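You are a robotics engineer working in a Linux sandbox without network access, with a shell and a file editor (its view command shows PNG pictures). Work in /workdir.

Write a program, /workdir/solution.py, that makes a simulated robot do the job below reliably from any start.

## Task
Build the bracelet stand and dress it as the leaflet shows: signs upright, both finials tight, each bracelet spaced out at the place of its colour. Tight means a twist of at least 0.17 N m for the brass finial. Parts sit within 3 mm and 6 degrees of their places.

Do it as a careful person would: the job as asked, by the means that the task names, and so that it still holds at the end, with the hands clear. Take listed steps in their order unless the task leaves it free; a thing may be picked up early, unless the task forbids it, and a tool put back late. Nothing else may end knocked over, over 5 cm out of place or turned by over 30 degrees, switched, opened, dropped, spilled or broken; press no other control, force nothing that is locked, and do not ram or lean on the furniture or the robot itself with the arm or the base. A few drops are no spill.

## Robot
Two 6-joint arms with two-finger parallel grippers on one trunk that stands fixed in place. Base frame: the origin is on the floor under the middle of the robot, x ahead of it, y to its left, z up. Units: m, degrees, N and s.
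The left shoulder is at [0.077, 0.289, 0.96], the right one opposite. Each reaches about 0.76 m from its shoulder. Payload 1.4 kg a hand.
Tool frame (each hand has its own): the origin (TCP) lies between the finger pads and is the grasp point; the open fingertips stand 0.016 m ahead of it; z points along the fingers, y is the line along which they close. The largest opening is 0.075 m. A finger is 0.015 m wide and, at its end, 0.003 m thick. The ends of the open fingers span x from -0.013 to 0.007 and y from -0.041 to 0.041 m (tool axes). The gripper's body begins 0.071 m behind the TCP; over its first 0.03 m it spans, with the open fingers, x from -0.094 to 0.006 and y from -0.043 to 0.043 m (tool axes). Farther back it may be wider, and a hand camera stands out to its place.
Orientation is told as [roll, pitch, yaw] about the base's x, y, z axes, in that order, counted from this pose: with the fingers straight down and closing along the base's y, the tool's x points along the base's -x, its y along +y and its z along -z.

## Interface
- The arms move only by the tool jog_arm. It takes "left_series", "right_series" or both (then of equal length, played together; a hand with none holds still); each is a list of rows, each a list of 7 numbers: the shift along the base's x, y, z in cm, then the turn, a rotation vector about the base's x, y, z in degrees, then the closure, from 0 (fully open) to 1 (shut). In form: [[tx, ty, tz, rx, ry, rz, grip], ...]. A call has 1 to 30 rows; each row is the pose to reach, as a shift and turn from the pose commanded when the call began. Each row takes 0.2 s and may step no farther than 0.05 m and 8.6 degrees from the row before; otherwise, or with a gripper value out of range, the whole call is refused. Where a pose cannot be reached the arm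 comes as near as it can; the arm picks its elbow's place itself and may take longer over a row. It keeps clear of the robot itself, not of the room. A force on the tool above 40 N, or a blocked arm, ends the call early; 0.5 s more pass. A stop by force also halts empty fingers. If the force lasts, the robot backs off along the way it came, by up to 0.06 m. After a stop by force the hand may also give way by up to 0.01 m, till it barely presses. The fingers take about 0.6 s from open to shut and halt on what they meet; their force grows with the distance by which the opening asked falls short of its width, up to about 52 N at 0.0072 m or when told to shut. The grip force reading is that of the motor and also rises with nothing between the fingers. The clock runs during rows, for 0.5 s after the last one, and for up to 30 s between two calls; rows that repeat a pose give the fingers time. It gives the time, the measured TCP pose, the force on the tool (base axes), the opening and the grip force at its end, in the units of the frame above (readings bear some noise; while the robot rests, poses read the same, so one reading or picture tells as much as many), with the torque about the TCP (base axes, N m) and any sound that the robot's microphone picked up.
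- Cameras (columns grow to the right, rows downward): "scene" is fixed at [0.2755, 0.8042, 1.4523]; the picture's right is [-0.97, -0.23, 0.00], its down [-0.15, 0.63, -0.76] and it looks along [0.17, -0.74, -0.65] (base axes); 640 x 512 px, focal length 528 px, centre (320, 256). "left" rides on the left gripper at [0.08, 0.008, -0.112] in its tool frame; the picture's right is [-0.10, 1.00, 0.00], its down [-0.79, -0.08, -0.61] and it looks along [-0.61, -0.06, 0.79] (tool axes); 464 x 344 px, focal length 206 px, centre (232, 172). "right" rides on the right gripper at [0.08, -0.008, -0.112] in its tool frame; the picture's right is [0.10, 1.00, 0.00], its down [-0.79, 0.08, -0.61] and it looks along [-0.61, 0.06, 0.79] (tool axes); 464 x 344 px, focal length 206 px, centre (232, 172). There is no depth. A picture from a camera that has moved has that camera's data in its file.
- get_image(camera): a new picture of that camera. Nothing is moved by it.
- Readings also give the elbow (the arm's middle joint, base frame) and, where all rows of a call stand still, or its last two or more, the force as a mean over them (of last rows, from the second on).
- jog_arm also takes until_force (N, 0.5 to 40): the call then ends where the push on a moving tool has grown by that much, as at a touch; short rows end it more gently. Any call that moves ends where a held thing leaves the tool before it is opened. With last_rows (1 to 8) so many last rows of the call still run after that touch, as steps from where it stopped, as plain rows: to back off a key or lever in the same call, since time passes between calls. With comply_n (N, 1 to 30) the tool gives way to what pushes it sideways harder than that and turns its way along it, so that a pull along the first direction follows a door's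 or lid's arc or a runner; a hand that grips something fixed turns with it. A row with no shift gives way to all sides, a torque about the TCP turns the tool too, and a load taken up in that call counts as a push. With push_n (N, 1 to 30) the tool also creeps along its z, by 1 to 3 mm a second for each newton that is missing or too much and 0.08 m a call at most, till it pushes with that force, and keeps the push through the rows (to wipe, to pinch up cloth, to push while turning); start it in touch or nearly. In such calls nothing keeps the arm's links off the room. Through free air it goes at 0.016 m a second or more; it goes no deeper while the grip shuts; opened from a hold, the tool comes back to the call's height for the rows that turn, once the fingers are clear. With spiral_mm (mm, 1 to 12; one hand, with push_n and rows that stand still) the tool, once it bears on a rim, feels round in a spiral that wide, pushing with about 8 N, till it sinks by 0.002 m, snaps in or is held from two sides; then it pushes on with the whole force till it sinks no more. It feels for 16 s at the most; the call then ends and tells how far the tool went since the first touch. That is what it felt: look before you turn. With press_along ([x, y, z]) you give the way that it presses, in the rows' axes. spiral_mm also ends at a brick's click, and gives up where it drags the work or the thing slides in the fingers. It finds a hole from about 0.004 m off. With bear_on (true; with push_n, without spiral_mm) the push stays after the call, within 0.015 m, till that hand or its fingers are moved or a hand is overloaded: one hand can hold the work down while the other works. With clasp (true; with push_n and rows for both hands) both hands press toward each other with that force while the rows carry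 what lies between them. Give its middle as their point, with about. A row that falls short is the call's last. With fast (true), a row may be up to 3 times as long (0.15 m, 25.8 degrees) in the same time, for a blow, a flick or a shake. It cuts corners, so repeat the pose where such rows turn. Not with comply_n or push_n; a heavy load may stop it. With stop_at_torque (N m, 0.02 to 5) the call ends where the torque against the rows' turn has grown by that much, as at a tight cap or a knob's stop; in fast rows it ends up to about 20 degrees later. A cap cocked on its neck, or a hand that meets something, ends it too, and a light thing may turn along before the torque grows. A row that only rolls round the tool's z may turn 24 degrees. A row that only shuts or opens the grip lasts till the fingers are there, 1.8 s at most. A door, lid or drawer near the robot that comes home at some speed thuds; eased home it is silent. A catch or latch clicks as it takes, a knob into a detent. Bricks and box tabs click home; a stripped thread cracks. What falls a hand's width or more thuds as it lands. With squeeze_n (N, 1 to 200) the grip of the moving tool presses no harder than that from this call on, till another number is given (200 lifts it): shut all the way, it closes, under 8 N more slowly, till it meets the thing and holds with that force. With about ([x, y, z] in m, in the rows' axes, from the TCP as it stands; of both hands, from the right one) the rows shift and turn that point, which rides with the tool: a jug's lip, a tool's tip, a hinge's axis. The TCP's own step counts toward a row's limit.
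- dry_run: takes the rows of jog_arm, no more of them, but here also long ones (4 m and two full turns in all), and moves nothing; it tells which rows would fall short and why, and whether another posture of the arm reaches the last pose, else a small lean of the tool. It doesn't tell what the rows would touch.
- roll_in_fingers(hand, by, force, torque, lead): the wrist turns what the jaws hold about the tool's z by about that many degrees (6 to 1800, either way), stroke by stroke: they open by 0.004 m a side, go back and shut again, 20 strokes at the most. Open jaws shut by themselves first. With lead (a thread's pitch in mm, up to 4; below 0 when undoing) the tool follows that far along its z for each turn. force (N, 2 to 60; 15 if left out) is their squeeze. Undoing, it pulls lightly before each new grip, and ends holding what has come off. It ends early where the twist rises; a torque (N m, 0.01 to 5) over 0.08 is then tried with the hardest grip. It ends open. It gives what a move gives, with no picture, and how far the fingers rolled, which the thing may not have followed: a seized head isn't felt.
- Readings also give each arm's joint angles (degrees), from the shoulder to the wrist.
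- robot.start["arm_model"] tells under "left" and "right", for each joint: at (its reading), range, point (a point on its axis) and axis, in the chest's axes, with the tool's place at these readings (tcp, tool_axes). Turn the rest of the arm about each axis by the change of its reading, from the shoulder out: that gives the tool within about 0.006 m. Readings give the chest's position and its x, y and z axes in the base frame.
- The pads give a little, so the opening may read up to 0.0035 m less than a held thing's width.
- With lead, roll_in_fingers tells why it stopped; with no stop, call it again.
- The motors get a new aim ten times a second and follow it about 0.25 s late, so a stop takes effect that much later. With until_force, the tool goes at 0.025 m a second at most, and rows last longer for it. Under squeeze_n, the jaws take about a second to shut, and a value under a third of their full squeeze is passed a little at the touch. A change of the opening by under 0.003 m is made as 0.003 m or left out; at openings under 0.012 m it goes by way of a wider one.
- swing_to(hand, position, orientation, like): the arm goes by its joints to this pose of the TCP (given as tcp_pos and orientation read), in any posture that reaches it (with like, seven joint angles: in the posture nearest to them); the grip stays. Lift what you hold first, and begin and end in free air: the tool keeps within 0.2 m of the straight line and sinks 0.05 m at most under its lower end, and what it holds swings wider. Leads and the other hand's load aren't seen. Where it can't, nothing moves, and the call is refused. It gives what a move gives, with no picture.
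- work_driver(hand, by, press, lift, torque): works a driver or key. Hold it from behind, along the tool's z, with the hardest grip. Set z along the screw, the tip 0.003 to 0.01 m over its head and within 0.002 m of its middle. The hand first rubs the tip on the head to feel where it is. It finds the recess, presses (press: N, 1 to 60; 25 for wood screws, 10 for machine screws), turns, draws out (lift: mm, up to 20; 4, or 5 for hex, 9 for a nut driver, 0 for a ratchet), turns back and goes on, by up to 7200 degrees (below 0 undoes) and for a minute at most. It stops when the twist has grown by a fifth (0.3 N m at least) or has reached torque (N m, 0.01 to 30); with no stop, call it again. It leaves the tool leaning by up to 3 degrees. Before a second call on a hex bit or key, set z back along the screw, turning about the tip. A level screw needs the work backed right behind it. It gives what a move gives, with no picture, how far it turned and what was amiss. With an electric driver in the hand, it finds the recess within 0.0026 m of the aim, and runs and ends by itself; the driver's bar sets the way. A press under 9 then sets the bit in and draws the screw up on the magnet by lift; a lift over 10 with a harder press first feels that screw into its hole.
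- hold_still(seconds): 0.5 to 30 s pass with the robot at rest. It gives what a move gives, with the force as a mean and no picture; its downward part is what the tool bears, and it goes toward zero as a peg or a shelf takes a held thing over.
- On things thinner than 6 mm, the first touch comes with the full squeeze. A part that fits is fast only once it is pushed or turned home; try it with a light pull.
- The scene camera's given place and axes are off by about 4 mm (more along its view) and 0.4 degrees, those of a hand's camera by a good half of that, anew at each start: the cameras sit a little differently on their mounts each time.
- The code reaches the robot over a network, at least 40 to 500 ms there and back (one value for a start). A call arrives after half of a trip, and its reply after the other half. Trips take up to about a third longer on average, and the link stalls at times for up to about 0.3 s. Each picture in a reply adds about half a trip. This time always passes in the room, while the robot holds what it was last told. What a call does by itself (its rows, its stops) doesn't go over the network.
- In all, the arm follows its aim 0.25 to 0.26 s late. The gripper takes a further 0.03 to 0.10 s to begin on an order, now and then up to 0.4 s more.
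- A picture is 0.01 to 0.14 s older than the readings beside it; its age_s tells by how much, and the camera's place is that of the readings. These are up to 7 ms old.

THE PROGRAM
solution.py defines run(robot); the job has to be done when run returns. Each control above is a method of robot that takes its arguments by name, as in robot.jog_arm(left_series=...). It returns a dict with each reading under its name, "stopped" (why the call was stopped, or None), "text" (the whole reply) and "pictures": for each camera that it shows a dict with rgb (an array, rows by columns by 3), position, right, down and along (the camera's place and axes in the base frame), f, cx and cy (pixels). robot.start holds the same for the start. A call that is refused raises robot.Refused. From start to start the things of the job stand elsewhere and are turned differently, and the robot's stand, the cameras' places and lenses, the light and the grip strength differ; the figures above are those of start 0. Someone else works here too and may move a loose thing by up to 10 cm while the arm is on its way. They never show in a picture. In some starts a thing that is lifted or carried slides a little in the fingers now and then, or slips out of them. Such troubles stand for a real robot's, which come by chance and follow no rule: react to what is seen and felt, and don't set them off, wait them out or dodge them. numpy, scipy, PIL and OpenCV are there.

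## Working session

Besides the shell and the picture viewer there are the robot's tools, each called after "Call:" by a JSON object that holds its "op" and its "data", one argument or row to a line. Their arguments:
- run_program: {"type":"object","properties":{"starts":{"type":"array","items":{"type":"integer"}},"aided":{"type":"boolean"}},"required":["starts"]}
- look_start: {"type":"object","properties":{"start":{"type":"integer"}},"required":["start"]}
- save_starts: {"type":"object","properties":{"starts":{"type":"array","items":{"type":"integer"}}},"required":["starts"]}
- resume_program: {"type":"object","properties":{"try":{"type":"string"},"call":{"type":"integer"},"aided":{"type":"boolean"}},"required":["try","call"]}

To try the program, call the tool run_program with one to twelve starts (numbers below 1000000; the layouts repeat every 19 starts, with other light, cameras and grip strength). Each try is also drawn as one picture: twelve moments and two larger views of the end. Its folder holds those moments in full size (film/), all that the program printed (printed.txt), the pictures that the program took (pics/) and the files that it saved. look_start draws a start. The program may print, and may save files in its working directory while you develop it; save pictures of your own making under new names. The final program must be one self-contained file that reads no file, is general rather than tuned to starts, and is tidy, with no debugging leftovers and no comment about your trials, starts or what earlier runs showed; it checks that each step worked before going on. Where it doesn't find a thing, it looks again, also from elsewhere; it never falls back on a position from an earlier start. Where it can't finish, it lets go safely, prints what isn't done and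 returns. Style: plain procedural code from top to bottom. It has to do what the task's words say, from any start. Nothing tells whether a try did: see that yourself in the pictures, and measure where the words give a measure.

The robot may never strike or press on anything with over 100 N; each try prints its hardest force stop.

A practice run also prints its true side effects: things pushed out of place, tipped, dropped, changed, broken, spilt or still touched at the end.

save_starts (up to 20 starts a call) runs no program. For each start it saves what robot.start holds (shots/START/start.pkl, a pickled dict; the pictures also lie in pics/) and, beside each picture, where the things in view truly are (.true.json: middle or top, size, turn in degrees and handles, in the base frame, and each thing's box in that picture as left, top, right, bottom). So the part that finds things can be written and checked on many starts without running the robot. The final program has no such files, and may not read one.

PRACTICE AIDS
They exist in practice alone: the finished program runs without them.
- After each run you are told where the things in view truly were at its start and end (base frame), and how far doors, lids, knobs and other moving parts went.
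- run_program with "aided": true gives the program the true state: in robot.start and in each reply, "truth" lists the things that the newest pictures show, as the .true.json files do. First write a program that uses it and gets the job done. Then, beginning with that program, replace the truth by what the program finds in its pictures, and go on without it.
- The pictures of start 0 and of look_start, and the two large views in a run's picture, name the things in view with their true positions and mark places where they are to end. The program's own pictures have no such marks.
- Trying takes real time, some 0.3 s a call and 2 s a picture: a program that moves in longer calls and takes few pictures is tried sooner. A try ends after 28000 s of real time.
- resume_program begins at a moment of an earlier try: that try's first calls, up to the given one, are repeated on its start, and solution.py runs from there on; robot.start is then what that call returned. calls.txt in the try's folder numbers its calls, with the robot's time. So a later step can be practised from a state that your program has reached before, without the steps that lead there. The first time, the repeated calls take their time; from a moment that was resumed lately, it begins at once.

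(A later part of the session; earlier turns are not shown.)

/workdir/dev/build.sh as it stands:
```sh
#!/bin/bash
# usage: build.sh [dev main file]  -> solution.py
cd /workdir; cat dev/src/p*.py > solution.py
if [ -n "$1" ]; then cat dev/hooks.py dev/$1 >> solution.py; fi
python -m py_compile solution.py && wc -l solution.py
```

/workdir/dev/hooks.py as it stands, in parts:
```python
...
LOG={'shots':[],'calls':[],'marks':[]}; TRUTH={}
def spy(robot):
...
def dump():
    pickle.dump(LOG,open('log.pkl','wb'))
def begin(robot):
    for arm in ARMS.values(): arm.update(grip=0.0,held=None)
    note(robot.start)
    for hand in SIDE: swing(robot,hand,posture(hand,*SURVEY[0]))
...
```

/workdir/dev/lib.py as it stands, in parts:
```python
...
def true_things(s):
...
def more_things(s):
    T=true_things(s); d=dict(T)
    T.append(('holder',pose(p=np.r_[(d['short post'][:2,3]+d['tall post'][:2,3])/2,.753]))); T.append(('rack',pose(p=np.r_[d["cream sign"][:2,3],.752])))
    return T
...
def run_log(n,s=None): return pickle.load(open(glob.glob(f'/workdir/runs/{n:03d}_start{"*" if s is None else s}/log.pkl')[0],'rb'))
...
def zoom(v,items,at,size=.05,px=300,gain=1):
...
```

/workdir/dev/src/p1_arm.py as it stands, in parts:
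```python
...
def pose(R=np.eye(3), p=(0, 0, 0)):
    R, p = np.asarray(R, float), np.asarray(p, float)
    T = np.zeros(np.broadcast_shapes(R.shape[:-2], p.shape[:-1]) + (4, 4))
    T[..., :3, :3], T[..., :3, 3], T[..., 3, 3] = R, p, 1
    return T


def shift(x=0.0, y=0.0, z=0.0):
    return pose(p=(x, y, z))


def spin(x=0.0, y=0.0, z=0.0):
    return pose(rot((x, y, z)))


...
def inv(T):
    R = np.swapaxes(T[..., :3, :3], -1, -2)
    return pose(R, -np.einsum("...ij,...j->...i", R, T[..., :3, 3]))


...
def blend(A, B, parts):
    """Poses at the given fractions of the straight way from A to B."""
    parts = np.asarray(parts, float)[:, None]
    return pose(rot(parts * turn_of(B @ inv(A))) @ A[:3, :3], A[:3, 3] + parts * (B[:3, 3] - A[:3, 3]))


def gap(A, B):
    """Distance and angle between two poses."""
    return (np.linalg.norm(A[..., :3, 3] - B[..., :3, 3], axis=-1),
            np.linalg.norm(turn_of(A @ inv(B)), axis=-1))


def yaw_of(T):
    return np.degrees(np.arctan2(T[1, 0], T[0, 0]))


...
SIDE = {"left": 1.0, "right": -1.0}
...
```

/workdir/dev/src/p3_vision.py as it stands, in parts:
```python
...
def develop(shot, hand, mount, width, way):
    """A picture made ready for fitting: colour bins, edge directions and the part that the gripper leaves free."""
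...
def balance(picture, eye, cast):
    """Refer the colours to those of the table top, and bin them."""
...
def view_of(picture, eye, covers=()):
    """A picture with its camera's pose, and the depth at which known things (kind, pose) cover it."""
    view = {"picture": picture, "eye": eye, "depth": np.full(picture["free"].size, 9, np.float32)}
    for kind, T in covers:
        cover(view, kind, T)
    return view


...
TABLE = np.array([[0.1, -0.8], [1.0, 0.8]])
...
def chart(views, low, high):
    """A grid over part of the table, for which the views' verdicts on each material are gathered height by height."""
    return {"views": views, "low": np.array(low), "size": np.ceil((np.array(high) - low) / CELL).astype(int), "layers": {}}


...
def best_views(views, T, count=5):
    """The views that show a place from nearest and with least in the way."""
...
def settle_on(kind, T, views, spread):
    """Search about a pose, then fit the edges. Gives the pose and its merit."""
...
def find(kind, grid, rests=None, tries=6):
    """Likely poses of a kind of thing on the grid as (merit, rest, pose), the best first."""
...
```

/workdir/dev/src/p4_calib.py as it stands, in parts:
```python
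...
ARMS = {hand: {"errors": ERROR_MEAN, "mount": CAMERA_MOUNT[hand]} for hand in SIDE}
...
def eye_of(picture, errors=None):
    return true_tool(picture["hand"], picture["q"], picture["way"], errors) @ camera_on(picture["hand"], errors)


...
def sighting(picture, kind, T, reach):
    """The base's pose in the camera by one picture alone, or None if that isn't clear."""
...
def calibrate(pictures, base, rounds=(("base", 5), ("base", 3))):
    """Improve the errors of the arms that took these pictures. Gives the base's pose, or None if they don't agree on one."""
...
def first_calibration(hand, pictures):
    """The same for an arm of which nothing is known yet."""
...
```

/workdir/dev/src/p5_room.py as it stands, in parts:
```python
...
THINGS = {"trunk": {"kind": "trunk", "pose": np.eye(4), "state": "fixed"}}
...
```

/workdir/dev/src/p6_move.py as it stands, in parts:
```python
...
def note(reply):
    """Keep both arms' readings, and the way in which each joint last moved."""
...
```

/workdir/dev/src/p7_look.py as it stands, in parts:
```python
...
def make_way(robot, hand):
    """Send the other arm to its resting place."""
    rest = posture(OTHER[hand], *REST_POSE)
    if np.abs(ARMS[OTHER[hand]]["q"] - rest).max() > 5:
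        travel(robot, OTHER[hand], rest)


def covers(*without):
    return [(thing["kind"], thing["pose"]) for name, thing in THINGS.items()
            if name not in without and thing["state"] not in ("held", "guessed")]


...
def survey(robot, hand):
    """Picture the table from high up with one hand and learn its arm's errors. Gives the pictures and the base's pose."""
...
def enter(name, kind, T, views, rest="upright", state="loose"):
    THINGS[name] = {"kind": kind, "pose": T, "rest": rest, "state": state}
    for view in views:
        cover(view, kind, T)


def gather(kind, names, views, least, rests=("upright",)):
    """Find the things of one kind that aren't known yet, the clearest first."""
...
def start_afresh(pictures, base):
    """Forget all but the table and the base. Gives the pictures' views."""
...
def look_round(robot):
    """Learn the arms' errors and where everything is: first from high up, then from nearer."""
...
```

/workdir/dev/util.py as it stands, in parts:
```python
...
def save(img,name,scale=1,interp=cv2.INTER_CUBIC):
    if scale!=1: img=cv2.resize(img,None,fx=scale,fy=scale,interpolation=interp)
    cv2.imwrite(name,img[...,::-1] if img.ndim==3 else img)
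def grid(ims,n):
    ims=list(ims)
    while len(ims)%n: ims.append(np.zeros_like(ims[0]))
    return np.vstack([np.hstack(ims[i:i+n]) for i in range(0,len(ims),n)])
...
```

```bash
cd /workdir/dev; cat src/p5_room.py src/p6_move.py src/p7_look.py
```

```text
# ---------------------------------------------------------------- room to move

THINGS = {"trunk": {"kind": "trunk", "pose": np.eye(4), "state": "fixed"}}
# A finger row by row: tool z, the x where it begins, and its thickness (mm).
FINGER = [(16, -9, 3), (8, -14, 4.5), (0, -19, 6), (-10, -26, 8), (-20, -37, 11), (-30, -49, 15), (-40, -69, 19), (-48, -92, 22)]
FINGER_POINTS = np.array([[x, y, z, 0] for z, low, thick in FINGER for x in np.linspace(low, 6, 3 - low // 40) for y in (0, thick)]) / 1000
BODY_BALLS = np.array([[x, y, -86, 15] for x in (-79, -56, -32, -9) for y in (-28, 0, 28)]
                      + [[x, y, z, 0] for x in (-94, 6) for y in (-43, -21, 0, 21, 43) for z in (-71, -101)]
                      + [[-44, 0, z, 34] for z in (-115, -140, -166)] + [[x, 0, -122, 10] for x in (10, 30, 50)]) / 1000


def arm_balls(hand, q, width):
    """Centres (..., n, 3) and radii of balls that cover an arm from the elbow to the fingertips."""
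    elbow, knuckle, wrist, tool = chain(hand, q + ARMS[hand]["errors"][0])
    finger = FINGER_POINTS + [0, width / 2, 0, 0]
    own = np.vstack([finger, finger * [1, -1, 1, 1], BODY_BALLS, [0.085, 0.008 * SIDE[hand], -0.119, 0.02]])
    forearm = np.stack([elbow + part * (knuckle - elbow) for part in (0, 0.25, 0.5, 0.75, 1)], -2)
    centres = np.concatenate([put(true_tool(hand, q), own[:, :3]), put(wrist, [[-0.045, 0, 0], [0, 0, -0.037]]), forearm], -2)
    return centres, np.r_[own[:, 3], 0.04, 0.04, 0.06, 0.06, 0.055, 0.05, 0.05]


def room_round(points, radii, skip=(), close=()):
    """The least distance from each set of points (..., n, 3) to the table and the things, up to 0.04 m.
    The things named as close are meant to be come near, so their distance counts for more."""
    flat, radii = points.reshape(-1, 3), np.broadcast_to(radii, points.shape[:-1]).ravel()
    room = np.full(len(flat), 0.04)
    if "table" not in skip:
        room = np.minimum(room, (flat[:, 2] - radii - TABLE_Z) * (8 if "table" in close else 1))
    for name, thing in THINGS.items():
        if name not in skip and thing["state"] != "held":
            frames, halves, middles = SHAPES[thing["kind"]]["solids"]
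            near = np.linalg.norm(flat - thing["pose"][:3, 3], axis=1) - radii < SHAPES[thing["kind"]]["radius"] + 0.04
            if near.any():
                apart = distance_to((thing["pose"] @ frames, halves, middles), flat[near]) - radii[near]
                room[near] = np.minimum(room[near], apart * (8 if name in close else 1))
    return room.reshape(points.shape[:-1]).min(-1)


def arm_room(hand, q, width, skip=(), close=()):
    """The same for an arm, which also has to keep off both shoulders and the other arm."""
    centres, radii = arm_balls(hand, q, width)
    others, sizes = arm_balls(OTHER[hand], ARMS[OTHER[hand]]["q"], FULL_OPEN)
    others, sizes = np.vstack([others[-20::2], shoulder(OTHER[hand])]), np.r_[sizes[-20::2] + 0.02, 0.09]
    apart = np.linalg.norm(centres[..., ::-3, None, :] - others, axis=-1) - radii[::-3, None] - sizes
    own = np.linalg.norm(centres[..., :-5, :] - shoulder(hand), axis=-1) - radii[:-5] - 0.075
    return np.minimum(room_round(centres, radii, skip, close), np.minimum(apart.min((-1, -2)), own.min(-1)))


def thing_room(kind, poses, skip=(), close=()):
    """The same for a thing at these poses."""
    form = SHAPES[kind]
    return room_round(put(poses, np.vstack([form["edges"][:90, :3], form["skin"][:40, :3]])), 0.0, skip, close)


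def load_room(hand, q):
    """The room round an arm as it now grips, with what it holds."""
    arm = ARMS[hand]
    room = arm_room(hand, q, max(arm["width"], FULL_OPEN * (1 - arm["grip"])))
    return np.minimum(room, thing_room(THINGS[arm["held"]]["kind"], true_tool(hand, q) @ arm["hold"])) if arm["held"] else room


def strain(q):
    """How awkward a posture is; infinite if it is out of range."""
    margin = np.minimum(q - JOINT_RANGE[:, 0], JOINT_RANGE[:, 1] - q) - [0, 0, 20, 0, 10, 0]
    cost = (np.maximum(1 - margin / 20, 0) ** 2).sum(-1) + (((q - [0, 30, 80, 40, 90, 0]) / [150, 150, 150, 200, 120, 250]) ** 2).sum(-1)
    return np.where((margin > 2.5).all(-1), cost, np.inf)


def is_free(hand, a, b, ends):
    """Whether the straight way between two postures has room, of which less is asked near the route's ends."""
    q = np.linspace(a, b, int(np.abs(b - a).max() / 1.5) + 2)
    asked = np.min([room - 0.003 + 0.002 * np.abs(q - end).max(1) for end, room in ends], 0)
    return all((load_room(hand, q[k::4]) > np.minimum(asked[k::4], 0.025)).all() for k in range(min(4, len(q))))


def route(hand, start, goal):
    """Postures by which the arm gets from one posture to another without touching anything."""
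    ends = [(q, load_room(hand, q)) for q in (start, goal)]
    if is_free(hand, start, goal, ends):
        return [goal]
    random = np.random.default_rng(3)
    parts = np.clip(random.uniform(-0.4, 1.4, (600, 1)), 0, 1)
    tools = true_tool(hand, start + parts * (goal - start))
    steps = (random.normal(size=(600, 6)) * [50, 50, 60, 12, 12, 15] + [-20, 0, 80, 0, 0, 0]) * random.uniform(0.1, 1.6, (600, 1))
    nodes = joints_for(hand, pose(rot(steps[:, 3:]) @ tools[:, :3, :3], tools[:, :3, 3] + steps[:, :3] / 1000))
    nodes = nodes[np.isfinite(strain(nodes))]
    nodes = np.vstack([start, goal, nodes[load_room(hand, nodes) > 0.03][:150]])
    lengths = np.linalg.norm((nodes[:, None] - nodes) * [1, 1, 1, 0.6, 0.6, 0.3], axis=-1) + 8
    tried = set()
    for _ in range(600):
        before = dijkstra(lengths, indices=1, directed=False, return_predecessors=True)[1]
        if before[0] < 0:
            break
        way = [0]
        while way[-1] != 1:
            way.append(before[way[-1]])
        for i, j in zip(way, way[1:]):
            if (i, j) not in tried and not is_free(hand, nodes[i], nodes[j], ends):
                lengths[i, j] = lengths[j, i] = np.inf
                break
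            tried.add((i, j))
        else:
            return list(nodes[way[1:]])
    raise RuntimeError("no free way for the " + hand + " arm")


# ---------------------------------------------------------------- moving the arms

STIFFNESS = np.array([80, 80, 80, 10, 10, 10.0])
TOOL_FLIP = np.diag([-1.0, 1, -1])


def note(reply):
    """Keep both arms' readings, and the way in which each joint last moved."""
    for hand, arm in ARMS.items():
        R = Rotation.from_euler("xyz", reply[hand + "_orientation"], degrees=True).as_matrix() @ TOOL_FLIP
        q = inverse(hand, pose(R, reply[hand + "_tcp_pos"]))
        step = q - arm.get("q", q)
        arm["way"] = np.where(np.abs(step) > 0.15, np.sign(step), arm.get("way", 0.0))
        arm["q"], arm["width"] = q, reply[hand + "_width"]


def tool_of(hand):
    return true_tool(hand, ARMS[hand]["q"], ARMS[hand]["way"])


def swing(robot, hand, q):
    """Send the arm to a posture near by, which also makes its aim known again."""
    T, now = forward(hand, q), ARMS[hand]["q"]
    angles = Rotation.from_matrix(T[:3, :3] @ TOOL_FLIP).as_euler("xyz", degrees=True)
    note(robot.swing_to(hand=hand, position=T[:3, 3].tolist(), orientation=angles.tolist(), like=np.insert(now, 2, 0).tolist()))
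    ARMS[hand]["aim"] = np.array(q)


def play(robot, hand, aims, **options):
    """Give the motors these aims one after another, with rows in between where a step is too long."""
    arm, rows = ARMS[hand], []
    aims = np.clip(aims, JOINT_RANGE[:, 0] + 0.3, JOINT_RANGE[:, 1] - 0.3)
    for a, b in zip(np.vstack([arm["aim"], aims]), aims):
        length, angle = gap(forward(hand, a), forward(hand, b))
        rows += list(np.linspace(a, b, int(max(length / 0.04, angle / 7, np.abs(b - a).max() / 8)) + 2)[1:])
    for part in np.array_split(rows, (len(rows) + 29) // 30):
        start, tools = forward(hand, arm["aim"]), forward(hand, part)
        series = np.c_[100 * (tools[:, :3, 3] - start[:3, 3]), turn_of(tools @ inv(start)), np.full(len(part), arm["grip"])]
        reply = robot.jog_arm(**{hand + "_series": series.tolist()}, **options)
        note(reply)
        arm["aim"] = part[-1]
        if reply["stopped"]:
            swing(robot, hand, arm["q"])
            raise RuntimeError(f"the {hand} arm was stopped: {reply['stopped']}")
    return reply


def lead(hand, q, way):
    """How far beyond a posture the aim has to lie for joints that move this way to get there against friction."""
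    torque = weight_torque(hand, q)
    band = [0.51, 0.56, 0.95, 0.66, 0.8, 0.82] + np.abs(torque) * [0, 0.1, 0, 0.39, 0, 0]
    return way * band + [0, 0.17, -0.12, 0.12, 0, 0] + torque * [0, 0.06, 0, 0.27, 1.8, 0]


def bearing(hand, q, force, point):
    """How far beyond a posture the aim has to lie for the arm to press with this force at a point in the room."""
    lever = point - true_tool(hand, q)[:3, 3]
    return np.degrees(jacobian(hand, q).T @ np.r_[force, np.cross(lever, force)] / STIFFNESS)


def follow(robot, hand, postures, extra=0.0):
    """Lead the joints through these postures, one a row, and let them rest at the last."""
    path, way, ways = np.vstack([ARMS[hand]["q"], postures]), np.zeros(6), []
    for k in range(1, len(path)):
        ahead = path[min(k + 1, len(path) - 1)] - path[k - 1]
        way = np.where(np.abs(ahead) > 0.06, np.sign(ahead), way)
        ways.append(way)
    aims = path[1:] + lead(hand, path[1:], np.array(ways)) + extra
    return play(robot, hand, np.vstack([aims, aims[-1], aims[-1], aims[-1] - lead(hand, path[-1], way) + lead(hand, path[-1], 0)]))


def eased(length, angle, pace):
    """Fractions of a way, one a row, that start and end gently."""
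    t = np.linspace(0, 1, int(max(length / pace, angle / (180 * pace))) + 4)[1:]
    return 6 * t ** 2 - 8 * t ** 3 + 3 * t ** 4


def glide(robot, hand, goal, pace=0.012):
    """Move the tool in a straight line to a pose."""
    start = tool_of(hand)
    way = np.sign(joints_for(hand, goal) - ARMS[hand]["q"])
    postures = joints_for(hand, blend(start, goal, eased(*gap(start, goal), pace)), way)
    if not np.isfinite(postures).all():
        raise RuntimeError(f"out of the {hand} arm's reach")
    follow(robot, hand, postures)


def travel(robot, hand, goal):
    """Move the arm to a posture by a free way."""
    corners = [ARMS[hand]["q"]] + route(hand, ARMS[hand]["q"], goal)
    legs = [a + eased(np.abs(b - a).max() / 180, 0, 0.022)[:, None] * (b - a) for a, b in zip(corners, corners[1:])]
    follow(robot, hand, np.vstack(legs))


def grip(robot, hand, opening, squeeze=200):
    """Set the fingers to an opening; at 0 they close on what is between them."""
    ARMS[hand]["grip"] = float(np.clip(1 - opening / FULL_OPEN, 0, 1))
    play(robot, hand, [ARMS[hand]["aim"]] * 3, squeeze_n=squeeze)


def snap(robot, hand):
    """Take a picture with a hand's camera."""
    arm = ARMS[hand]
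    picture = develop(robot.get_image(camera=hand)["pictures"][hand], hand, arm["mount"], arm["width"], arm["way"])
    if "cast" in arm:
        balance(picture, eye_of(picture), arm["cast"])
    return picture


# ---------------------------------------------------------------- looking round

# Tool poses of the left hand (mirrored for the right) from which the whole table is seen: x, y, z, heading, tilt, lean.
SURVEY = [(0.25, 0.52, 1.0, 0, 2, 0), (0.25, 0.28, 1.0, 0, 2, 0), (0.25, 0.05, 1.0, 0, 4, 0), (0.42, 0.07, 1.03, 0, 22, 0),
          (0.42, 0.32, 1.03, 0, 15, 0), (0.42, 0.55, 1.03, 0, 20, 0), (0.56, 0.42, 1.04, -15, 38, 0), (0.52, 0.2, 1.03, -75, 25, -20),
          (0.4, 0.2, 1.03, -90, 25, -10), (0.3, 0.15, 1.03, -50, 20, 0), (0.36, 0.0, 1.03, 20, 25, 20), (0.3, 0.12, 1.06, 0, 35, 0),
          (0.45, 0.3, 1.03, 70, 10, 20)]
REST_POSE = (0.17, 0.52, 1.05, 55, 10, 0)
OUTLOOKS = np.array([downward(heading, tilt, lean) for heading in range(-135, 136, 15) for tilt in range(-15, 61, 15) for lean in (-25, 0, 25)])


def posture(hand, x, y, z, heading, tilt, lean):
    s = SIDE[hand]
    return inverse(hand, moved(downward(s * heading, tilt, s * lean), [x, s * y, z]))


def make_way(robot, hand):
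    """Send the other arm to its resting place."""
    rest = posture(OTHER[hand], *REST_POSE)
    if np.abs(ARMS[OTHER[hand]]["q"] - rest).max() > 5:
        travel(robot, OTHER[hand], rest)


def covers(*without):
    return [(thing["kind"], thing["pose"]) for name, thing in THINGS.items()
            if name not in without and thing["state"] not in ("held", "guessed")]


def look_at(robot, hand, point, distance, earlier=(), without=()):
    """A view of a point from about that far, from another side than the earlier views; None if there is no such place."""
    camera = camera_on(hand)
    sight = put(camera, [[0, -0.35 * distance, 0.94 * distance]])
    tools = moved(OUTLOOKS, point - put(OUTLOOKS, sight)[:, 0])
    q, eyes = joints_for(hand, tools), (tools @ camera)[:, :3, 3]
    sides = unit(eyes - point)
    cost = strain(q) + np.abs(q - ARMS[hand]["q"]).max(1) / 120 + 2 * (sides[:, 2] - 0.85) ** 2
    for view in earlier:
        cost = cost + 3 * np.exp(-((sides - unit(view["eye"][:3, 3] - point)) ** 2).sum(1) / 0.25)
    unseen = [name for name, thing in THINGS.items() if name in without or thing["state"] == "guessed"]
    for k in np.argsort(cost)[:min(120, np.isfinite(cost).sum())]:
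        line = np.linspace(eyes[k], point + 0.05 * sides[k], 20)
        if load_room(hand, q[k]) > 0.025 and room_round(line, 0.0, unseen) > 0.008:
            make_way(robot, hand)
            travel(robot, hand, q[k])
            picture = snap(robot, hand)
            return view_of(picture, eye_of(picture), covers(*without))
    return None


def circle(robot, hand, point, distance, count, without=()):
    """Views of a point from several sides."""
    views = []
    for _ in range(count):
        views += filter(None, [look_at(robot, hand, point, distance, views, without)])
    return views


def nearer_hand(point):
    return "left" if point[1] > 0 else "right"


def survey(robot, hand):
    """Picture the table from high up with one hand and learn its arm's errors. Gives the pictures and the base's pose."""
    make_way(robot, hand)
    grip(robot, hand, FULL_OPEN)
    pictures = []
    for place in SURVEY[::5]:
        travel(robot, hand, posture(hand, *place))
        pictures.append(snap(robot, hand))
    fit_mount(hand, pictures)
    grip(robot, hand, 0.0)
    for place in SURVEY[::-1]:
        travel(robot, hand, posture(hand, *place))
        pictures.append(snap(robot, hand))
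    base = rough_errors(hand, pictures)
    if base is not None:
        pictures += [view["picture"] for view in circle(robot, hand, base[:3, 3], 0.41, 4)]
        base = first_calibration(hand, pictures)
    if base is None:
        raise RuntimeError(f"the {hand} camera didn't show the base clearly")
    return pictures, base


def enter(name, kind, T, views, rest="upright", state="loose"):
    THINGS[name] = {"kind": kind, "pose": T, "rest": rest, "state": state}
    for view in views:
        cover(view, kind, T)


def gather(kind, names, views, least, rests=("upright",)):
    """Find the things of one kind that aren't known yet, the clearest first."""
    while missing := [name for name in names if name not in THINGS]:
        found = find(kind, chart(views, TABLE[0] - 0.05, TABLE[1]), rests, 30 if kind == "bracelet" else 6)
        found = [(merit, rest, T) for merit, rest, T in found if is_vacant(kind, T)]
        if not found or found[0][0] < least:
            return
        for merit, rest, T in found:
            if missing and merit >= min(found[0][0], least + 0.15) and is_vacant(kind, T):
                enter(missing.pop(0), kind, T, views, rest)


def gather_signs(views):
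    """The red sign is the easiest to see; the others stand in the rack's other slots."""
    gather("red sign", ["red sign"], views, 0.4)
    if "red sign" in THINGS and "rack" not in THINGS:
        red = THINGS["red sign"]["pose"]
        red = THINGS["red sign"]["pose"] = red @ spin(z=180 * (red[0, 0] < 0))
        slots = [red @ shift(x=0.04 * k) for k in range(-2, 3)]
        fits = {kind: [settle_on(kind, T, best_views(views, T), [1.5, 1.5, 0.5, 0, 0, 1]) for T in slots] for kind in ("cream sign", "black sign")}
        orders = [(i, j) for i in range(5) for j in range(5) if len({i, j, 2}) == 3 and np.ptp([i, j, 2]) == 2]
        i, j = max(orders, key=lambda order: fits["cream sign"][order[0]][1] + fits["black sign"][order[1]][1])
        enter("cream sign", "cream sign", fits["cream sign"][i][0], views)
        enter("black sign", "black sign", fits["black sign"][j][0], views)
        enter("rack", "rack", slots[(i + j + 2) // 3] @ shift(z=-0.022), views, state="fixed")


def gather_tall(views):
    gather("leaflet", ["leaflet"], views, 0.25)
    gather("bar", ["bar 1", "bar 2"], views, 0.4)
    gather("tall post", ["tall post"], views, 0.35)
    gather("short post", ["short post"], views, 0.3)
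    if "tall post" in THINGS and "short post" in THINGS and "holder" not in THINGS:
        a, b = THINGS["tall post"]["pose"][:3, 3], THINGS["short post"]["pose"][:3, 3]
        T = moved(spin(z=np.degrees(np.arctan2(b[0] - a[0], a[1] - b[1]))), np.r_[(a + b)[:2] / 2, TABLE_Z + 0.015])
        enter("holder", "holder", T, views, state="fixed")
        THINGS["unknown"]["kind"] = "low clutter" if "leaflet" in THINGS else "high clutter"


def take_stock(views):
    """Find in the views all that isn't known yet. Gives the names of what is still missing."""
    bracelets = [f"bracelet {k}" for k in range(8)]
    gather_tall(views)
    gather_signs(views)
    gather("bracelet", bracelets, views, 0.5, None)
    gather("tray", ["tray 1", "tray 2"], views, 0.3)
    gather("collar", ["collar 1", "collar 2"], views, 0.45)
    gather("bracelet", bracelets, views, 0.42, None)
    gather("finial", ["finial 1", "finial 2"], views, 0.5)
    names = ["leaflet", "holder", "rack", "bar 1", "bar 2", "tray 1", "tray 2", "collar 1", "collar 2", "finial 1", "finial 2"]
    return [name for name in names + bracelets if name not in THINGS]


def start_afresh(pictures, base):
    """Forget all but the table and the base. Gives the pictures' views."""
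    for name in list(THINGS)[1:]:
        del THINGS[name]
    THINGS["unknown"] = {"kind": "high clutter", "pose": shift(z=TABLE_Z), "state": "guessed"}
    views = [view_of(picture, eye_of(picture), covers()) for picture in pictures]
    if views:
        find_table(chart(views, (0.1, -0.8), (1.0, 0.8)))
        enter("base", "base", base, views)
    return views


def name_bracelets(views):
    """Give each bracelet the name of its colour."""
    rings = [THINGS.pop(f"bracelet {k}") for k in range(8)]
    shares = [hues_of(ring["pose"], views) for ring in rings]
    for k, colour in zip(*linear_sum_assignment([list(share.values()) for share in shares], maximize=True)):
        THINGS[list(shares[k])[colour] + " bracelet"] = rings[k]


def look_round(robot):
    """Learn the arms' errors and where everything is: first from high up, then from nearer."""
    start_afresh([], None)
    pictures = survey(robot, "left")[0]
    more, base = survey(robot, "right")
    pictures += more
    if (base := calibrate(pictures, base, (("base", 14), ("base", 5)))) is not None:
        gather_tall(start_afresh(pictures, base))
        for hand in ("right", "left"):
            spots = [[TABLE[0, 0] + x, SIDE[hand] * y, TABLE_Z] for x, y in ((0.1, 0.2), (0.1, 0.33), (0.1, 0.46), (0.36, 0.45), (0.42, 0.27))]
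            views = circle(robot, hand, base[:3, 3], 0.23, 6, ["base"]) + [look_at(robot, hand, np.array(spot), 0.27) for spot in spots]
            pictures += [view["picture"] for view in views if view]
        base = calibrate(pictures, base)
    if base is None:
        raise RuntimeError("the pictures don't agree on where the base is")
    views, visited = start_afresh(pictures, base), [np.zeros(3)]
    for _ in range(4):
        if not (missing := take_stock(views)):
            del THINGS["unknown"]
            name_bracelets(views)
            return views
        for spot in [spot for spot in odd_spots(views) if np.linalg.norm(spot - visited, axis=1).min() > 0.04][:3]:
            visited.append(spot)
            views += circle(robot, nearer_hand(spot), spot, 0.24, 3)
    raise RuntimeError("not found: " + ", ".join(missing))
```

```bash
cd /workdir/dev; cat lib.py util.py ex8.py; cat ../runs/015_start9/printed.txt; cat ../runs/015_start2/printed.txt; ls ../runs/015_start9 ../runs; du -sh ../runs; df -h /workdir
```

```text
import sys,time; sys.path.insert(0,'/workdir/dev')
from util import *
for _f in sorted(glob.glob('/workdir/dev/src/p*.py')): exec(compile(open(_f).read(),_f,'exec'))
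bare=view_of
def overlay(view,items,k=2,mask=False):
    pic=view['picture']; im=cv2.resize(np.clip(pic['smooth'],0,255).astype(np.uint8),None,fx=k,fy=k,interpolation=cv2.INTER_CUBIC)
    if mask: im[cv2.resize(pic['free'].astype(np.uint8),None,fx=k,fy=k,interpolation=cv2.INTER_NEAREST)==0,0]+=60
    for kind,T in items:
        f=trace(view,kind,T,2)
        if f:
            for u in project(pic,put(inv(view['eye'])@T,f['points'])): cv2.circle(im,tuple(np.int32((u+.5)*k)),max(1,k//3),(0,255,0),-1)
    return im[::-1,::-1]
def true_things(s):
    out=[]
    for t in truth(s):
        n=t['name']; c=np.array(t['centre']); y=t['yaw']
        if 'base' in n: out.append(('base',pose(rot([0,0,y+90]),[c[0],c[1],.768])))
        elif 'post' in n: out.append((n.split()[0]+' post',pose(rot([0,0,y+90]),[c[0],c[1],.746])))
        elif 'collar' in n: out.append(('collar',pose(rot([0,0,y]),c)))
        elif 'velvet' in n: out.append(('bar',pose(rot([0,0,y]),c)))
        elif 'bracelet' in n: out.append(('bracelet',pose(rot([0,0,y])@rot([0,t['tilt'],0]),c)))
    S=sorted([t['centre'] for t in truth(s) if 'sign' in t['name']])
    if len(S)==3: out+=[(k+' sign',pose(p=c)) for k,c in zip(('red','cream','black'),S)]
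    return out
def oldcam(h,p,q,way,tau,mount):
    T=forward(h,q+p[:6]+p[17:23]*way+p[23:29]*tau+p[29:35]*np.tanh(tau/.1)); sh=pose(p=shoulder(h))
    return sh@pose(rot([p[9],p[10],0]),p[6:9]/1000)@inv(sh)@T@pose(rot(p[11:14]),p[14:17]/1000)@mount
def true_views(s):
    CAL=pickle.load(open('/tmp/cal.pkl','rb')); OUT=pickle.load(open('/tmp/sight.pkl','rb')); L,M=survey_log(s); V=[]
    for h in SIDE:
        o=OUT[s,h]; W=[]
        for x in o['S']:
            p=L[x['i']]; pic=develop(p,h,o['mount'],p['w'],p['way']); W.append(bare(pic,oldcam(h,CAL[s,h],x['q'],x['way'],x['tau'],o['mount'])))
        t=np.vstack([table_pixels(v['picture'],v['eye']) for v in W]); t=t[t[:,2]>np.percentile(t[:,2],45)]; cast=np.median(t,0)
        for v in W: balance(v['picture'],v['eye'],cast)
        V+=W
    return V
def more_things(s):
    T=true_things(s); d=dict(T)
    T.append(('holder',pose(p=np.r_[(d['short post'][:2,3]+d['tall post'][:2,3])/2,.753]))); T.append(('rack',pose(p=np.r_[d["cream sign"][:2,3],.752])))
    return T
def crop(v,items,at,size=.09,k=6):
    X=put(inv(v['eye']),[at])[0]; u=project(v['picture'],X); r=int(size*206/X[2]); 
    if not in_sight(v['picture'],X,u)[0]: return None
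    im=overlay(v,items,k)[::-1,::-1]; return cv2.resize(cv2.getRectSubPix(np.ascontiguousarray(im),(2*r*k,2*r*k),tuple((u+.5)*k)),(460,460),interpolation=cv2.INTER_AREA)[::-1,::-1]
def load_survey(s):
    L,M=survey_log(s); P=[]
    for h in SIDE:
        fit_mount(h,[develop(p,h,CAMERA_MOUNT[h],p['w'],p['way']) for p in L if p['cam']==h and p['w']>.07])
        P+=[develop(p,h,ARMS[h]['mount'],p['w'],p['way']) for p in L if p['cam']==h]
    return P
def cal_views(s):
    """views by the program's own calibration, and the pose that takes truth into that frame"""
    P=load_survey(s)
    if not os.path.exists(f'/tmp/c{s}.pkl'):
        B=calibrate(P); pickle.dump((B,{h:dict(ARMS[h]) for h in SIDE}),open(f'/tmp/c{s}.pkl','wb'))
    B,A=pickle.load(open(f'/tmp/c{s}.pkl','rb'))
    for h in SIDE: ARMS[h].update(A[h]); fit_cast(h,[p for p in P if p['hand']==h])
    return [view_of(p,eye_of(p),[('trunk',np.eye(4))]) for p in P],B,B@inv(dict(true_things(s))['base'])
def run_log(n,s=None): return pickle.load(open(glob.glob(f'/workdir/runs/{n:03d}_start{"*" if s is None else s}/log.pkl')[0],'rb'))
def shot_view(p,cov=()):
    h=p['cam']; ARMS[h].update(p['arm']); pic=develop(p,h,ARMS[h]['mount'],p['w'],p['way'])
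    if 'cast' in ARMS[h]: balance(pic,eye_of(pic),ARMS[h]['cast'])
    return view_of(pic,eye_of(pic),cov)
def zoom(v,items,at,size=.05,px=300,gain=1):
    X=put(inv(v['eye']),[at])[0]; u=project(v['picture'],X); r=size*v['picture']['f']/X[2]; k=px/(2*r)
    M=np.array([[k,0,px/2-k*u[0]],[0,k,px/2-k*u[1]]]); im=np.clip(255*(cv2.warpAffine(v['picture']['smooth'],M,(px,px),flags=cv2.INTER_CUBIC).clip(0)*gain/255)**.8,0,255).astype(np.uint8)
    for kind,T in items:
        f=trace(v,kind,T,2)
        if f:
            for w in project(v['picture'],put(inv(v['eye'])@T,f['points'])): cv2.circle(im,tuple(np.int32(np.round(M@[w[0],w[1],1]))),1,(0,255,0),-1)
    return im[::-1,::-1]
import json,pickle,numpy as np,cv2,os,glob
from scipy.spatial.transform import Rotation as Rot
np.set_printoptions(precision=4,suppress=True,linewidth=160)
def start(s): return pickle.load(open(f'/workdir/shots/{s}/start.pkl','rb'))
def truth(s):
    T={}
    for c in ['scene','left','right']:
        for t in json.load(open(f'/workdir/shots/{s}/pics/000_{c}.true.json'))['things']:
            T[(t['name'],tuple(t['centre']))]=t
    return sorted(T.values(),key=lambda t:(t['name'],t['centre'][1]))
def ray(p,u,v):
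    return np.array(p['along'])+np.array(p['right'])*(u-p['cx'])/p['f']+np.array(p['down'])*(v-p['cy'])/p['f']
def onz(p,u,v,z):
    d=ray(p,u,v); o=np.array(p['position']); return o+d*(z-o[2])/d[2]
def save(img,name,scale=1,interp=cv2.INTER_CUBIC):
    if scale!=1: img=cv2.resize(img,None,fx=scale,fy=scale,interpolation=interp)
    cv2.imwrite(name,img[...,::-1] if img.ndim==3 else img)
def grid(ims,n):
    ims=list(ims)
    while len(ims)%n: ims.append(np.zeros_like(ims[0]))
    return np.vstack([np.hstack(ims[i:i+n]) for i in range(0,len(ims),n)])
def survey_log(s):
    return pickle.load(open(glob.glob(f'/workdir/runs/01[02]_start{s}/log.pkl')[0],'rb'))
def run(robot):
    robot=spy(robot)
    try:
        begin(robot); V=look_round(robot)
        LOG['world']=({n:dict(t) for n,t in THINGS.items()},TABLE.copy(),{h:dict(ARMS[h]) for h in SIDE}); print(len(V),'views')
    except Exception: traceback.print_exc(limit=-2)
    dump()
Traceback (most recent call last):
  File "solution.py", line 1255, in run
    begin(robot); V=look_round(robot)
                    ~~~~~~~~~~^^^^^^^
  File "solution.py", line 1215, in look_round
    raise RuntimeError("the pictures don't agree on where the base is")
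RuntimeError: the pictures don't agree on where the base is
Traceback (most recent call last):
  File "solution.py", line 1255, in run
    begin(robot); V=look_round(robot)
                    ~~~~~~~~~~^^^^^^^
  File "solution.py", line 1225, in look_round
    raise RuntimeError("not found: " + ", ".join(missing))
RuntimeError: not found: holder
../runs:
002_start4
003_start0
004_start2
005_start0
005_start17
006_start0
007_start4
008_start4
009_start0
009_start15
009_start16
009_start7
010_start0
010_start1
010_start2
011_start0
012_start10
012_start11
012_start12
012_start13
012_start14
012_start3
012_start4
012_start5
012_start6
012_start7
012_start8
012_start9
013_start9
014_start0
015_start2
015_start9

../runs/015_start9:
calls.txt
film
film.png
log.pkl
pics
printed.txt
solution.py
923M	../runs
Filesystem      Size  Used Avail Use% Mounted on
/dev/vda        252G  2.5G   79G   4% /
```

```bash
cd /workdir/dev; export OMP_NUM_THREADS=1 OPENBLAS_NUM_THREADS=1; cat > dbg2.py <<'E'
from lib import *
def load_run(n,s):
    L=run_log(n,s); P=[]
    for h in SIDE:
        S=[p for p in L['shots'] if p['cam']==h]
        ARMS[h]['mount']=S[-1]['arm']['mount']
        P+=[develop(p,h,ARMS[h]['mount'],p['w'],p['way']) for p in S]
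    return L,P
if __name__=='__main__':
    L,P=load_run(15,9); print(len(P)); B={}
    print(dict(true_things(9))['base'][:3,3],yaw_of(dict(true_things(9))['base']))
    for h in SIDE:
        Q=[p for p in P if p['hand']==h]; t=time.time(); B[h]=first_calibration(h,Q); print(h,len(Q),B[h][:3,3],yaw_of(B[h]),time.time()-t); print(ARMS[h]['errors'][:3])
        print([sighting(p,'base',B[h],3) is not None for p in Q])
E
python dbg2.py; tail -3 ../runs/015_start9/calls.txt; tail -3 ../runs/015_start2/calls.txt
```

```text
40
[0.321 0.006 0.768] 66.0
left 20 [0.306 0.005 0.768] 66.08841269703007 3.8122730255126953
[[-0.0065  0.3565  0.7209  3.4679  1.8414  5.0006]
 [-0.0001 -0.0001 -1.568  -0.0927 -1.1055  0.    ]
 [ 0.1883  0.0406 -0.0398 -0.0652  0.18   -0.0675]]
[True, False, False, False, False, False, True, True, True, False, False, False, False, True, True, False, True, True, True, True]
right 20 [0.3339 0.0111 0.768 ] 65.97333128515453 3.7044785022735596
[[-0.0117  0.2294  0.1581 -3.5415 -0.859   1.6583]
 [-0.0008 -0.0002  0.5385  0.1639 -1.1581  0.    ]
 [ 0.2564 -0.054  -0.1144 -0.0065 -0.0026  0.0399]]
[False, False, False, False, False, False, True, True, True, False, False, False, False, True, True, False, True, True, True, True]
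92 210.9 s jog_arm
93 216.3 s jog_arm
94 216.4 s get_image
176 506.6 s jog_arm
177 510.8 s jog_arm
178 510.9 s get_image
```

```bash
cd /workdir/dev; export OMP_NUM_THREADS=1 OPENBLAS_NUM_THREADS=1; cat > dbg3.py <<'E'
from dbg2 import *
L,P=load_run(15,2)
for h in SIDE: ARMS[h].update([p for p in L['shots'] if p['cam']==h][-1]['arm'])
for p in P: balance(p,eye_of(p),ARMS[p['hand']]['cast'])
th=L['shots'][-1]['things']; B=th['base']['pose']; W=B@inv(dict(true_things(2))['base'])
for n,t in th.items():
    c=[(gap(t['pose'],W@T)[0],k) for k,T in more_things(2) if k==t['kind']]
    print(n,t['pose'][:3,3],round(min(c)[0]*1000,1) if c else '')
V=start_afresh(P,B); print(len(V))
for k in ('tall post','short post'):
    T=W@dict(true_things(2))[k]; print(k,T[:3,3],settle_on(k,T,best_views(V,T),[4,4,2,0,0,3])[1])
    print([(round(m,2),T[:3,3]) for m,r,T in find(k,chart(V,TABLE[0]-.05,TABLE[1]),('upright',))])
T=W@dict(true_things(2))['short post']
save(grid([zoom(v,[(k,W@dict(true_things(2))[k]) for k in('tall post','short post')],T[:3,3]+[0,0,.06],.12,330) for v in best_views(V,T,8)],4),'/tmp/o.png')
E
rm -f /tmp/o.png; python dbg3.py
```

```text
trunk [0. 0. 0.] 
unknown [0.   0.   0.74] 
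base [ 0.4535 -0.032   0.768 ] 0.0
leaflet [ 0.6171 -0.0242  0.7408] 
bar 1 [ 0.3981 -0.308   0.7621] 3.0
bar 2 [0.6266 0.3576 0.7624] 1.6
tall post [0.5046 0.2582 0.7463] 0.5
red sign [ 0.4666 -0.2469  0.7723] 2.5
cream sign [ 0.5068 -0.2469  0.7721] 2.7
black sign [ 0.5449 -0.2472  0.7705] 2.5
rack [ 0.5066 -0.2469  0.7503] 2.9
bracelet 0 [ 0.2562 -0.1486  0.75  ] 1.9
bracelet 1 [0.238  0.4035 0.75  ] 3.4
bracelet 2 [0.3349 0.1525 0.75  ] 0.9
bracelet 3 [ 0.3417 -0.3258  0.7716] 3.0
bracelet 4 [ 0.2801 -0.3737  0.7764] 77.7
tray 1 [ 0.2805 -0.3016  0.747 ] 
tray 2 [0.3766 0.3155 0.7473] 
collar 1 [0.5449 0.4662 0.7455] 4.1
collar 2 [0.6926 0.2334 0.7448] 2.1
bracelet 5 [0.3765 0.3401 0.7726] 5.5
bracelet 6 [0.2288 0.1511 0.75  ] 12.7
bracelet 7 [ 0.3384 -0.2128  0.7742] 108.8
finial 1 [ 0.6192 -0.319   0.7525] 
finial 2 [ 0.6701 -0.3958  0.7501] 
75
tall post [0.5045 0.2585 0.746 ] 0.6054881918956339
[(0.58, array([0.5046, 0.2582, 0.7463])), (0.11, array([0.5065, 0.1997, 0.7482])), (0.02, array([ 0.2743, -0.6195,  0.7448])), (0.02, array([ 0.2792, -0.6215,  0.7446])), (-0.01, array([0.2492, 0.6569, 0.7428])), (-0.06, array([0.3937, 0.6164, 0.7426]))]
short post [0.5038 0.1985 0.746 ] 0.3979247124349812
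[(0.29, array([0.5036, 0.1984, 0.7469])), (0.27, array([0.5094, 0.2578, 0.7455])), (0.22, array([ 0.2302, -0.6547,  0.7452])), (0.2, array([0.5365, 0.2375, 0.7442])), (0.17, array([ 0.2498, -0.6503,  0.7458])), (0.12, array([ 0.2913, -0.6419,  0.7444]))]
```

View /tmp/o.png

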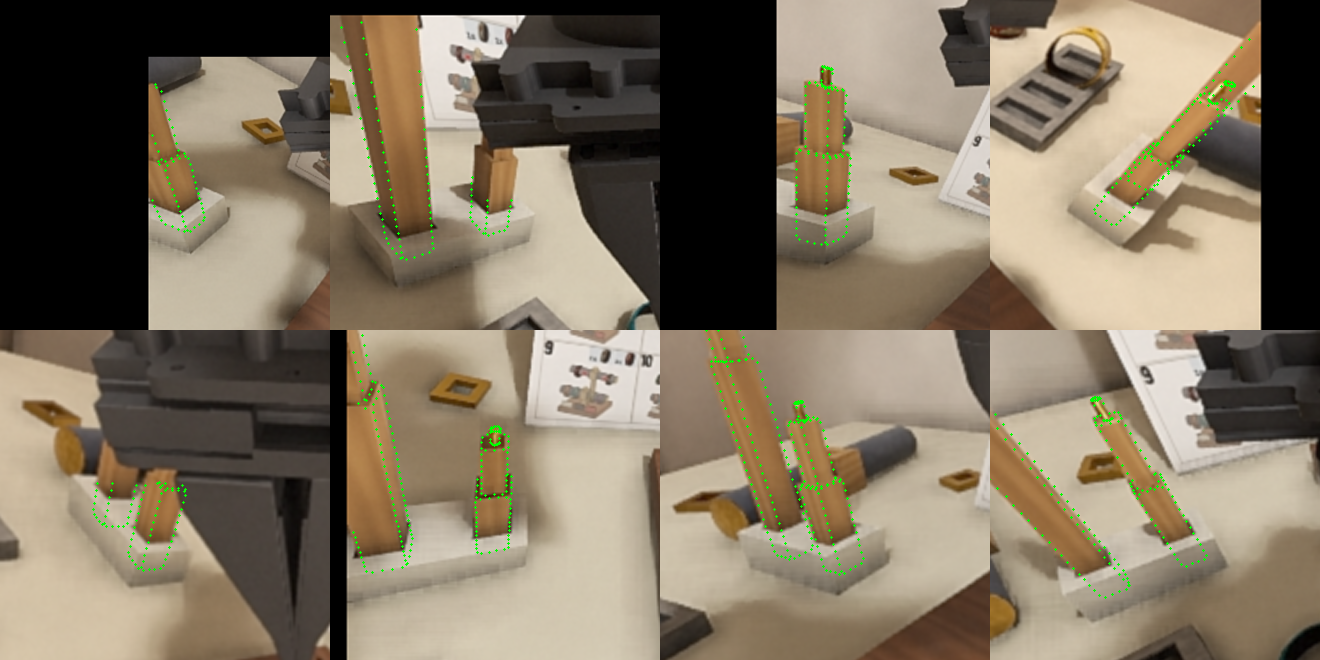

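```bash
cd /workdir/dev; export OMP_NUM_THREADS=1 OPENBLAS_NUM_THREADS=1; cat lay.py | head -40; python - <<'E'
from lib import *
for s in range(19):
    d=dict(true_things(s)); a,b=d['tall post'],d['short post']; print(s,np.round((inv(a)@b)[:2,3]*1000),round(yaw_of(a)),round(yaw_of(b)),end=' | ')
E
```

```text
from lib import *
for s in range(19):
    o=''
    for t in truth(s):
        n=t['name']; c=np.array(t['centre']); d=min(np.linalg.norm((c-shoulder(h))[:2]) for h in SIDE)
        if 'base' in n: o=' base(%d,%d,%d)'%(c[0]*1e3,c[1]*1e3,wrap(t['yaw']+90))+o
        if 'collar' in n: o+=' col(%d,%d d%d)'%(c[0]*1e3,c[1]*1e3,d*1e3)
        if 'velvet' in n: o+=' bar(%d,%d,%d d%d)'%(c[0]*1e3,c[1]*1e3,wrap(t['yaw'],180),d*1e3)
        if 'short' in n: o+=' post(%d,%d)'%(c[0]*1e3,c[1]*1e3)
        if 'bracelet' in n and d>.55: o+=' ring(%d,%d,z%d d%d)'%(c[0]*1e3,c[1]*1e3,c[2]*1e3,d*1e3)
    print(s,o)
0 [  0. -60.] 0 0 | 1 [  0. -60.] 0 0 | 2 [  0. -60.] 0 0 | 3 [  0. -60.] 0 0 | 4 [  0. -60.] 0 0 | 5 [  0. -60.] 0 0 | 6 [  0. -60.] 0 0 | 7 [  0. -60.] 0 0 | 8 [  0. -60.] 0 0 | 9 [  0. -60.] 0 0 | 10 [  0. -60.] 0 0 | 11 [  0. -60.] 0 0 | 12 [  0. -60.] 0 0 | 13 [  0. -60.] 0 0 | 14 [  0. -60.] 0 0 | 15 [  0. -60.] 0 0 | 16 [  0. -60.] 0 0 | 17 [  0. -60.] 0 0 | 18 [  0. -60.] 0 0 | 
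```

```bash
cd /workdir/dev; export OMP_NUM_THREADS=1 OPENBLAS_NUM_THREADS=1; python - <<'E'
import re
f='src/p7_look.py'; s=open(f).read()
a=s.index('def gather_tall'); b=s.index('def take_stock')
s=s[:a]+'''def gather_posts(views):
    """The tall post is the easier to see; the short one stands next to it in the holder."""
    gather("tall post", ["tall post"], views, 0.35)
    if "tall post" in THINGS and "holder" not in THINGS:
        tall, fits = THINGS["tall post"]["pose"], []
        for side in [tall @ spin(z=yaw) for yaw in (0, 90, 180, 270)]:
            holder, T = side @ shift(y=0.03, z=0.009), side @ shift(y=0.06)
            near = [view_of(view["picture"], view["eye"], covers() + [("holder", holder)]) for view in best_views(views, T @ shift(z=0.06))]
            fits.append((*settle_on("short post", T, near, [2, 2, 1, 0, 0, 2]), holder))
        T, _, holder = max(fits, key=lambda fit: fit[1])
        enter("short post", "short post", T, views)
        enter("holder", "holder", pose(holder[:3, :3], (tall + T)[:3, 3] / 2 + [0, 0, 0.009]), views, state="fixed")


def gather_tall(views):
    gather("leaflet", ["leaflet"], views, 0.25)
    gather("bar", ["bar 1", "bar 2"], views, 0.4)
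    gather_posts(views)
    if "leaflet" in THINGS and "holder" in THINGS:
        THINGS["unknown"]["kind"] = "low clutter"


'''+s[b:]
a=s.index('    pictures = survey(robot, "left")[0]'); b=s.index('        gather_tall(start_afresh(pictures, base))')
s=s[:a]+'''    (left, seen_left), (right, seen_right) = survey(robot, "left"), survey(robot, "right")
    pictures, base = left + right, blend(seen_left, seen_right, [0.5])[0]
    for hand, seen in zip(SIDE, (seen_left, seen_right)):
        ARMS[hand]["errors"][1, :2] += 1000 * (base - seen)[:2, 3]
    if (base := calibrate(pictures, base, (("base", 7), ("base", 4)))) is not None:
'''+s[b:]
open(f,'w').write(s)
E
cat >> hooks.py <<'E'
import copy
def state():
    return copy.deepcopy({'things':THINGS,'table':TABLE,'arms':ARMS})
def mark(name):
    LOG['marks'].append((name,len(LOG['calls']),state()))
def restore(st,robot):
    THINGS.clear(); THINGS.update(st['things']); TABLE[:]=st['table']
    for h in SIDE: ARMS[h].clear(); ARMS[h].update(st['arms'][h])
    note(robot.start) if 'left_tcp_pos' in robot.start else None
E
cat > ex8.py <<'E'
def run(robot):
    robot=spy(robot)
    try:
        begin(robot); V=look_round(robot)
        make_way(robot,'left'); make_way(robot,'right'); mark('looked'); print(len(V),'views',len(LOG['calls']),round(_time.process_time()))
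    except Exception: traceback.print_exc(limit=-2)
    dump()
E
./build.sh ex8.py; cat > dbg2b.py <<'E'
from dbg2 import *
L,P=load_run(15,9); B={}
for h in SIDE: B[h]=first_calibration(h,[p for p in P if p['hand']==h])
base=blend(B['left'],B['right'],[.5])[0]
for h in SIDE: ARMS[h]['errors'][1,:2]+=1000*(base-B[h])[:2,3]
base=calibrate(P,base,(('base',7),('base',4))); print(base)
gather_tall(start_afresh(P,base)); W=base@inv(dict(true_things(9))['base'])
for n,t in THINGS.items():
    c=[(gap(t['pose'],W@T)[0],k) for k,T in more_things(9) if k==t['kind']]
    print(n,t['pose'][:3,3],round(min(c)[0]*1000,1) if c else '')
E
python dbg2b.py
```

```text
1278 solution.py
[[ 0.4005 -0.9163  0.      0.3197]
 [ 0.9163  0.4005  0.      0.0096]
 [ 0.      0.      1.      0.768 ]
 [ 0.      0.      0.      1.    ]]
trunk [0. 0. 0.] 
unknown [0.   0.   0.74] 
base [0.3197 0.0096 0.768 ] 0.0
leaflet [0.612  0.0687 0.7374] 
bar 1 [0.3633 0.4225 0.763 ] 3.9
bar 2 [ 0.5411 -0.1803  0.764 ] 2.2
tall post [0.4516 0.2664 0.7444] 2.5
short post [0.4461 0.2064 0.7442] 6.8
holder [0.4489 0.2364 0.7533] 3.8
```

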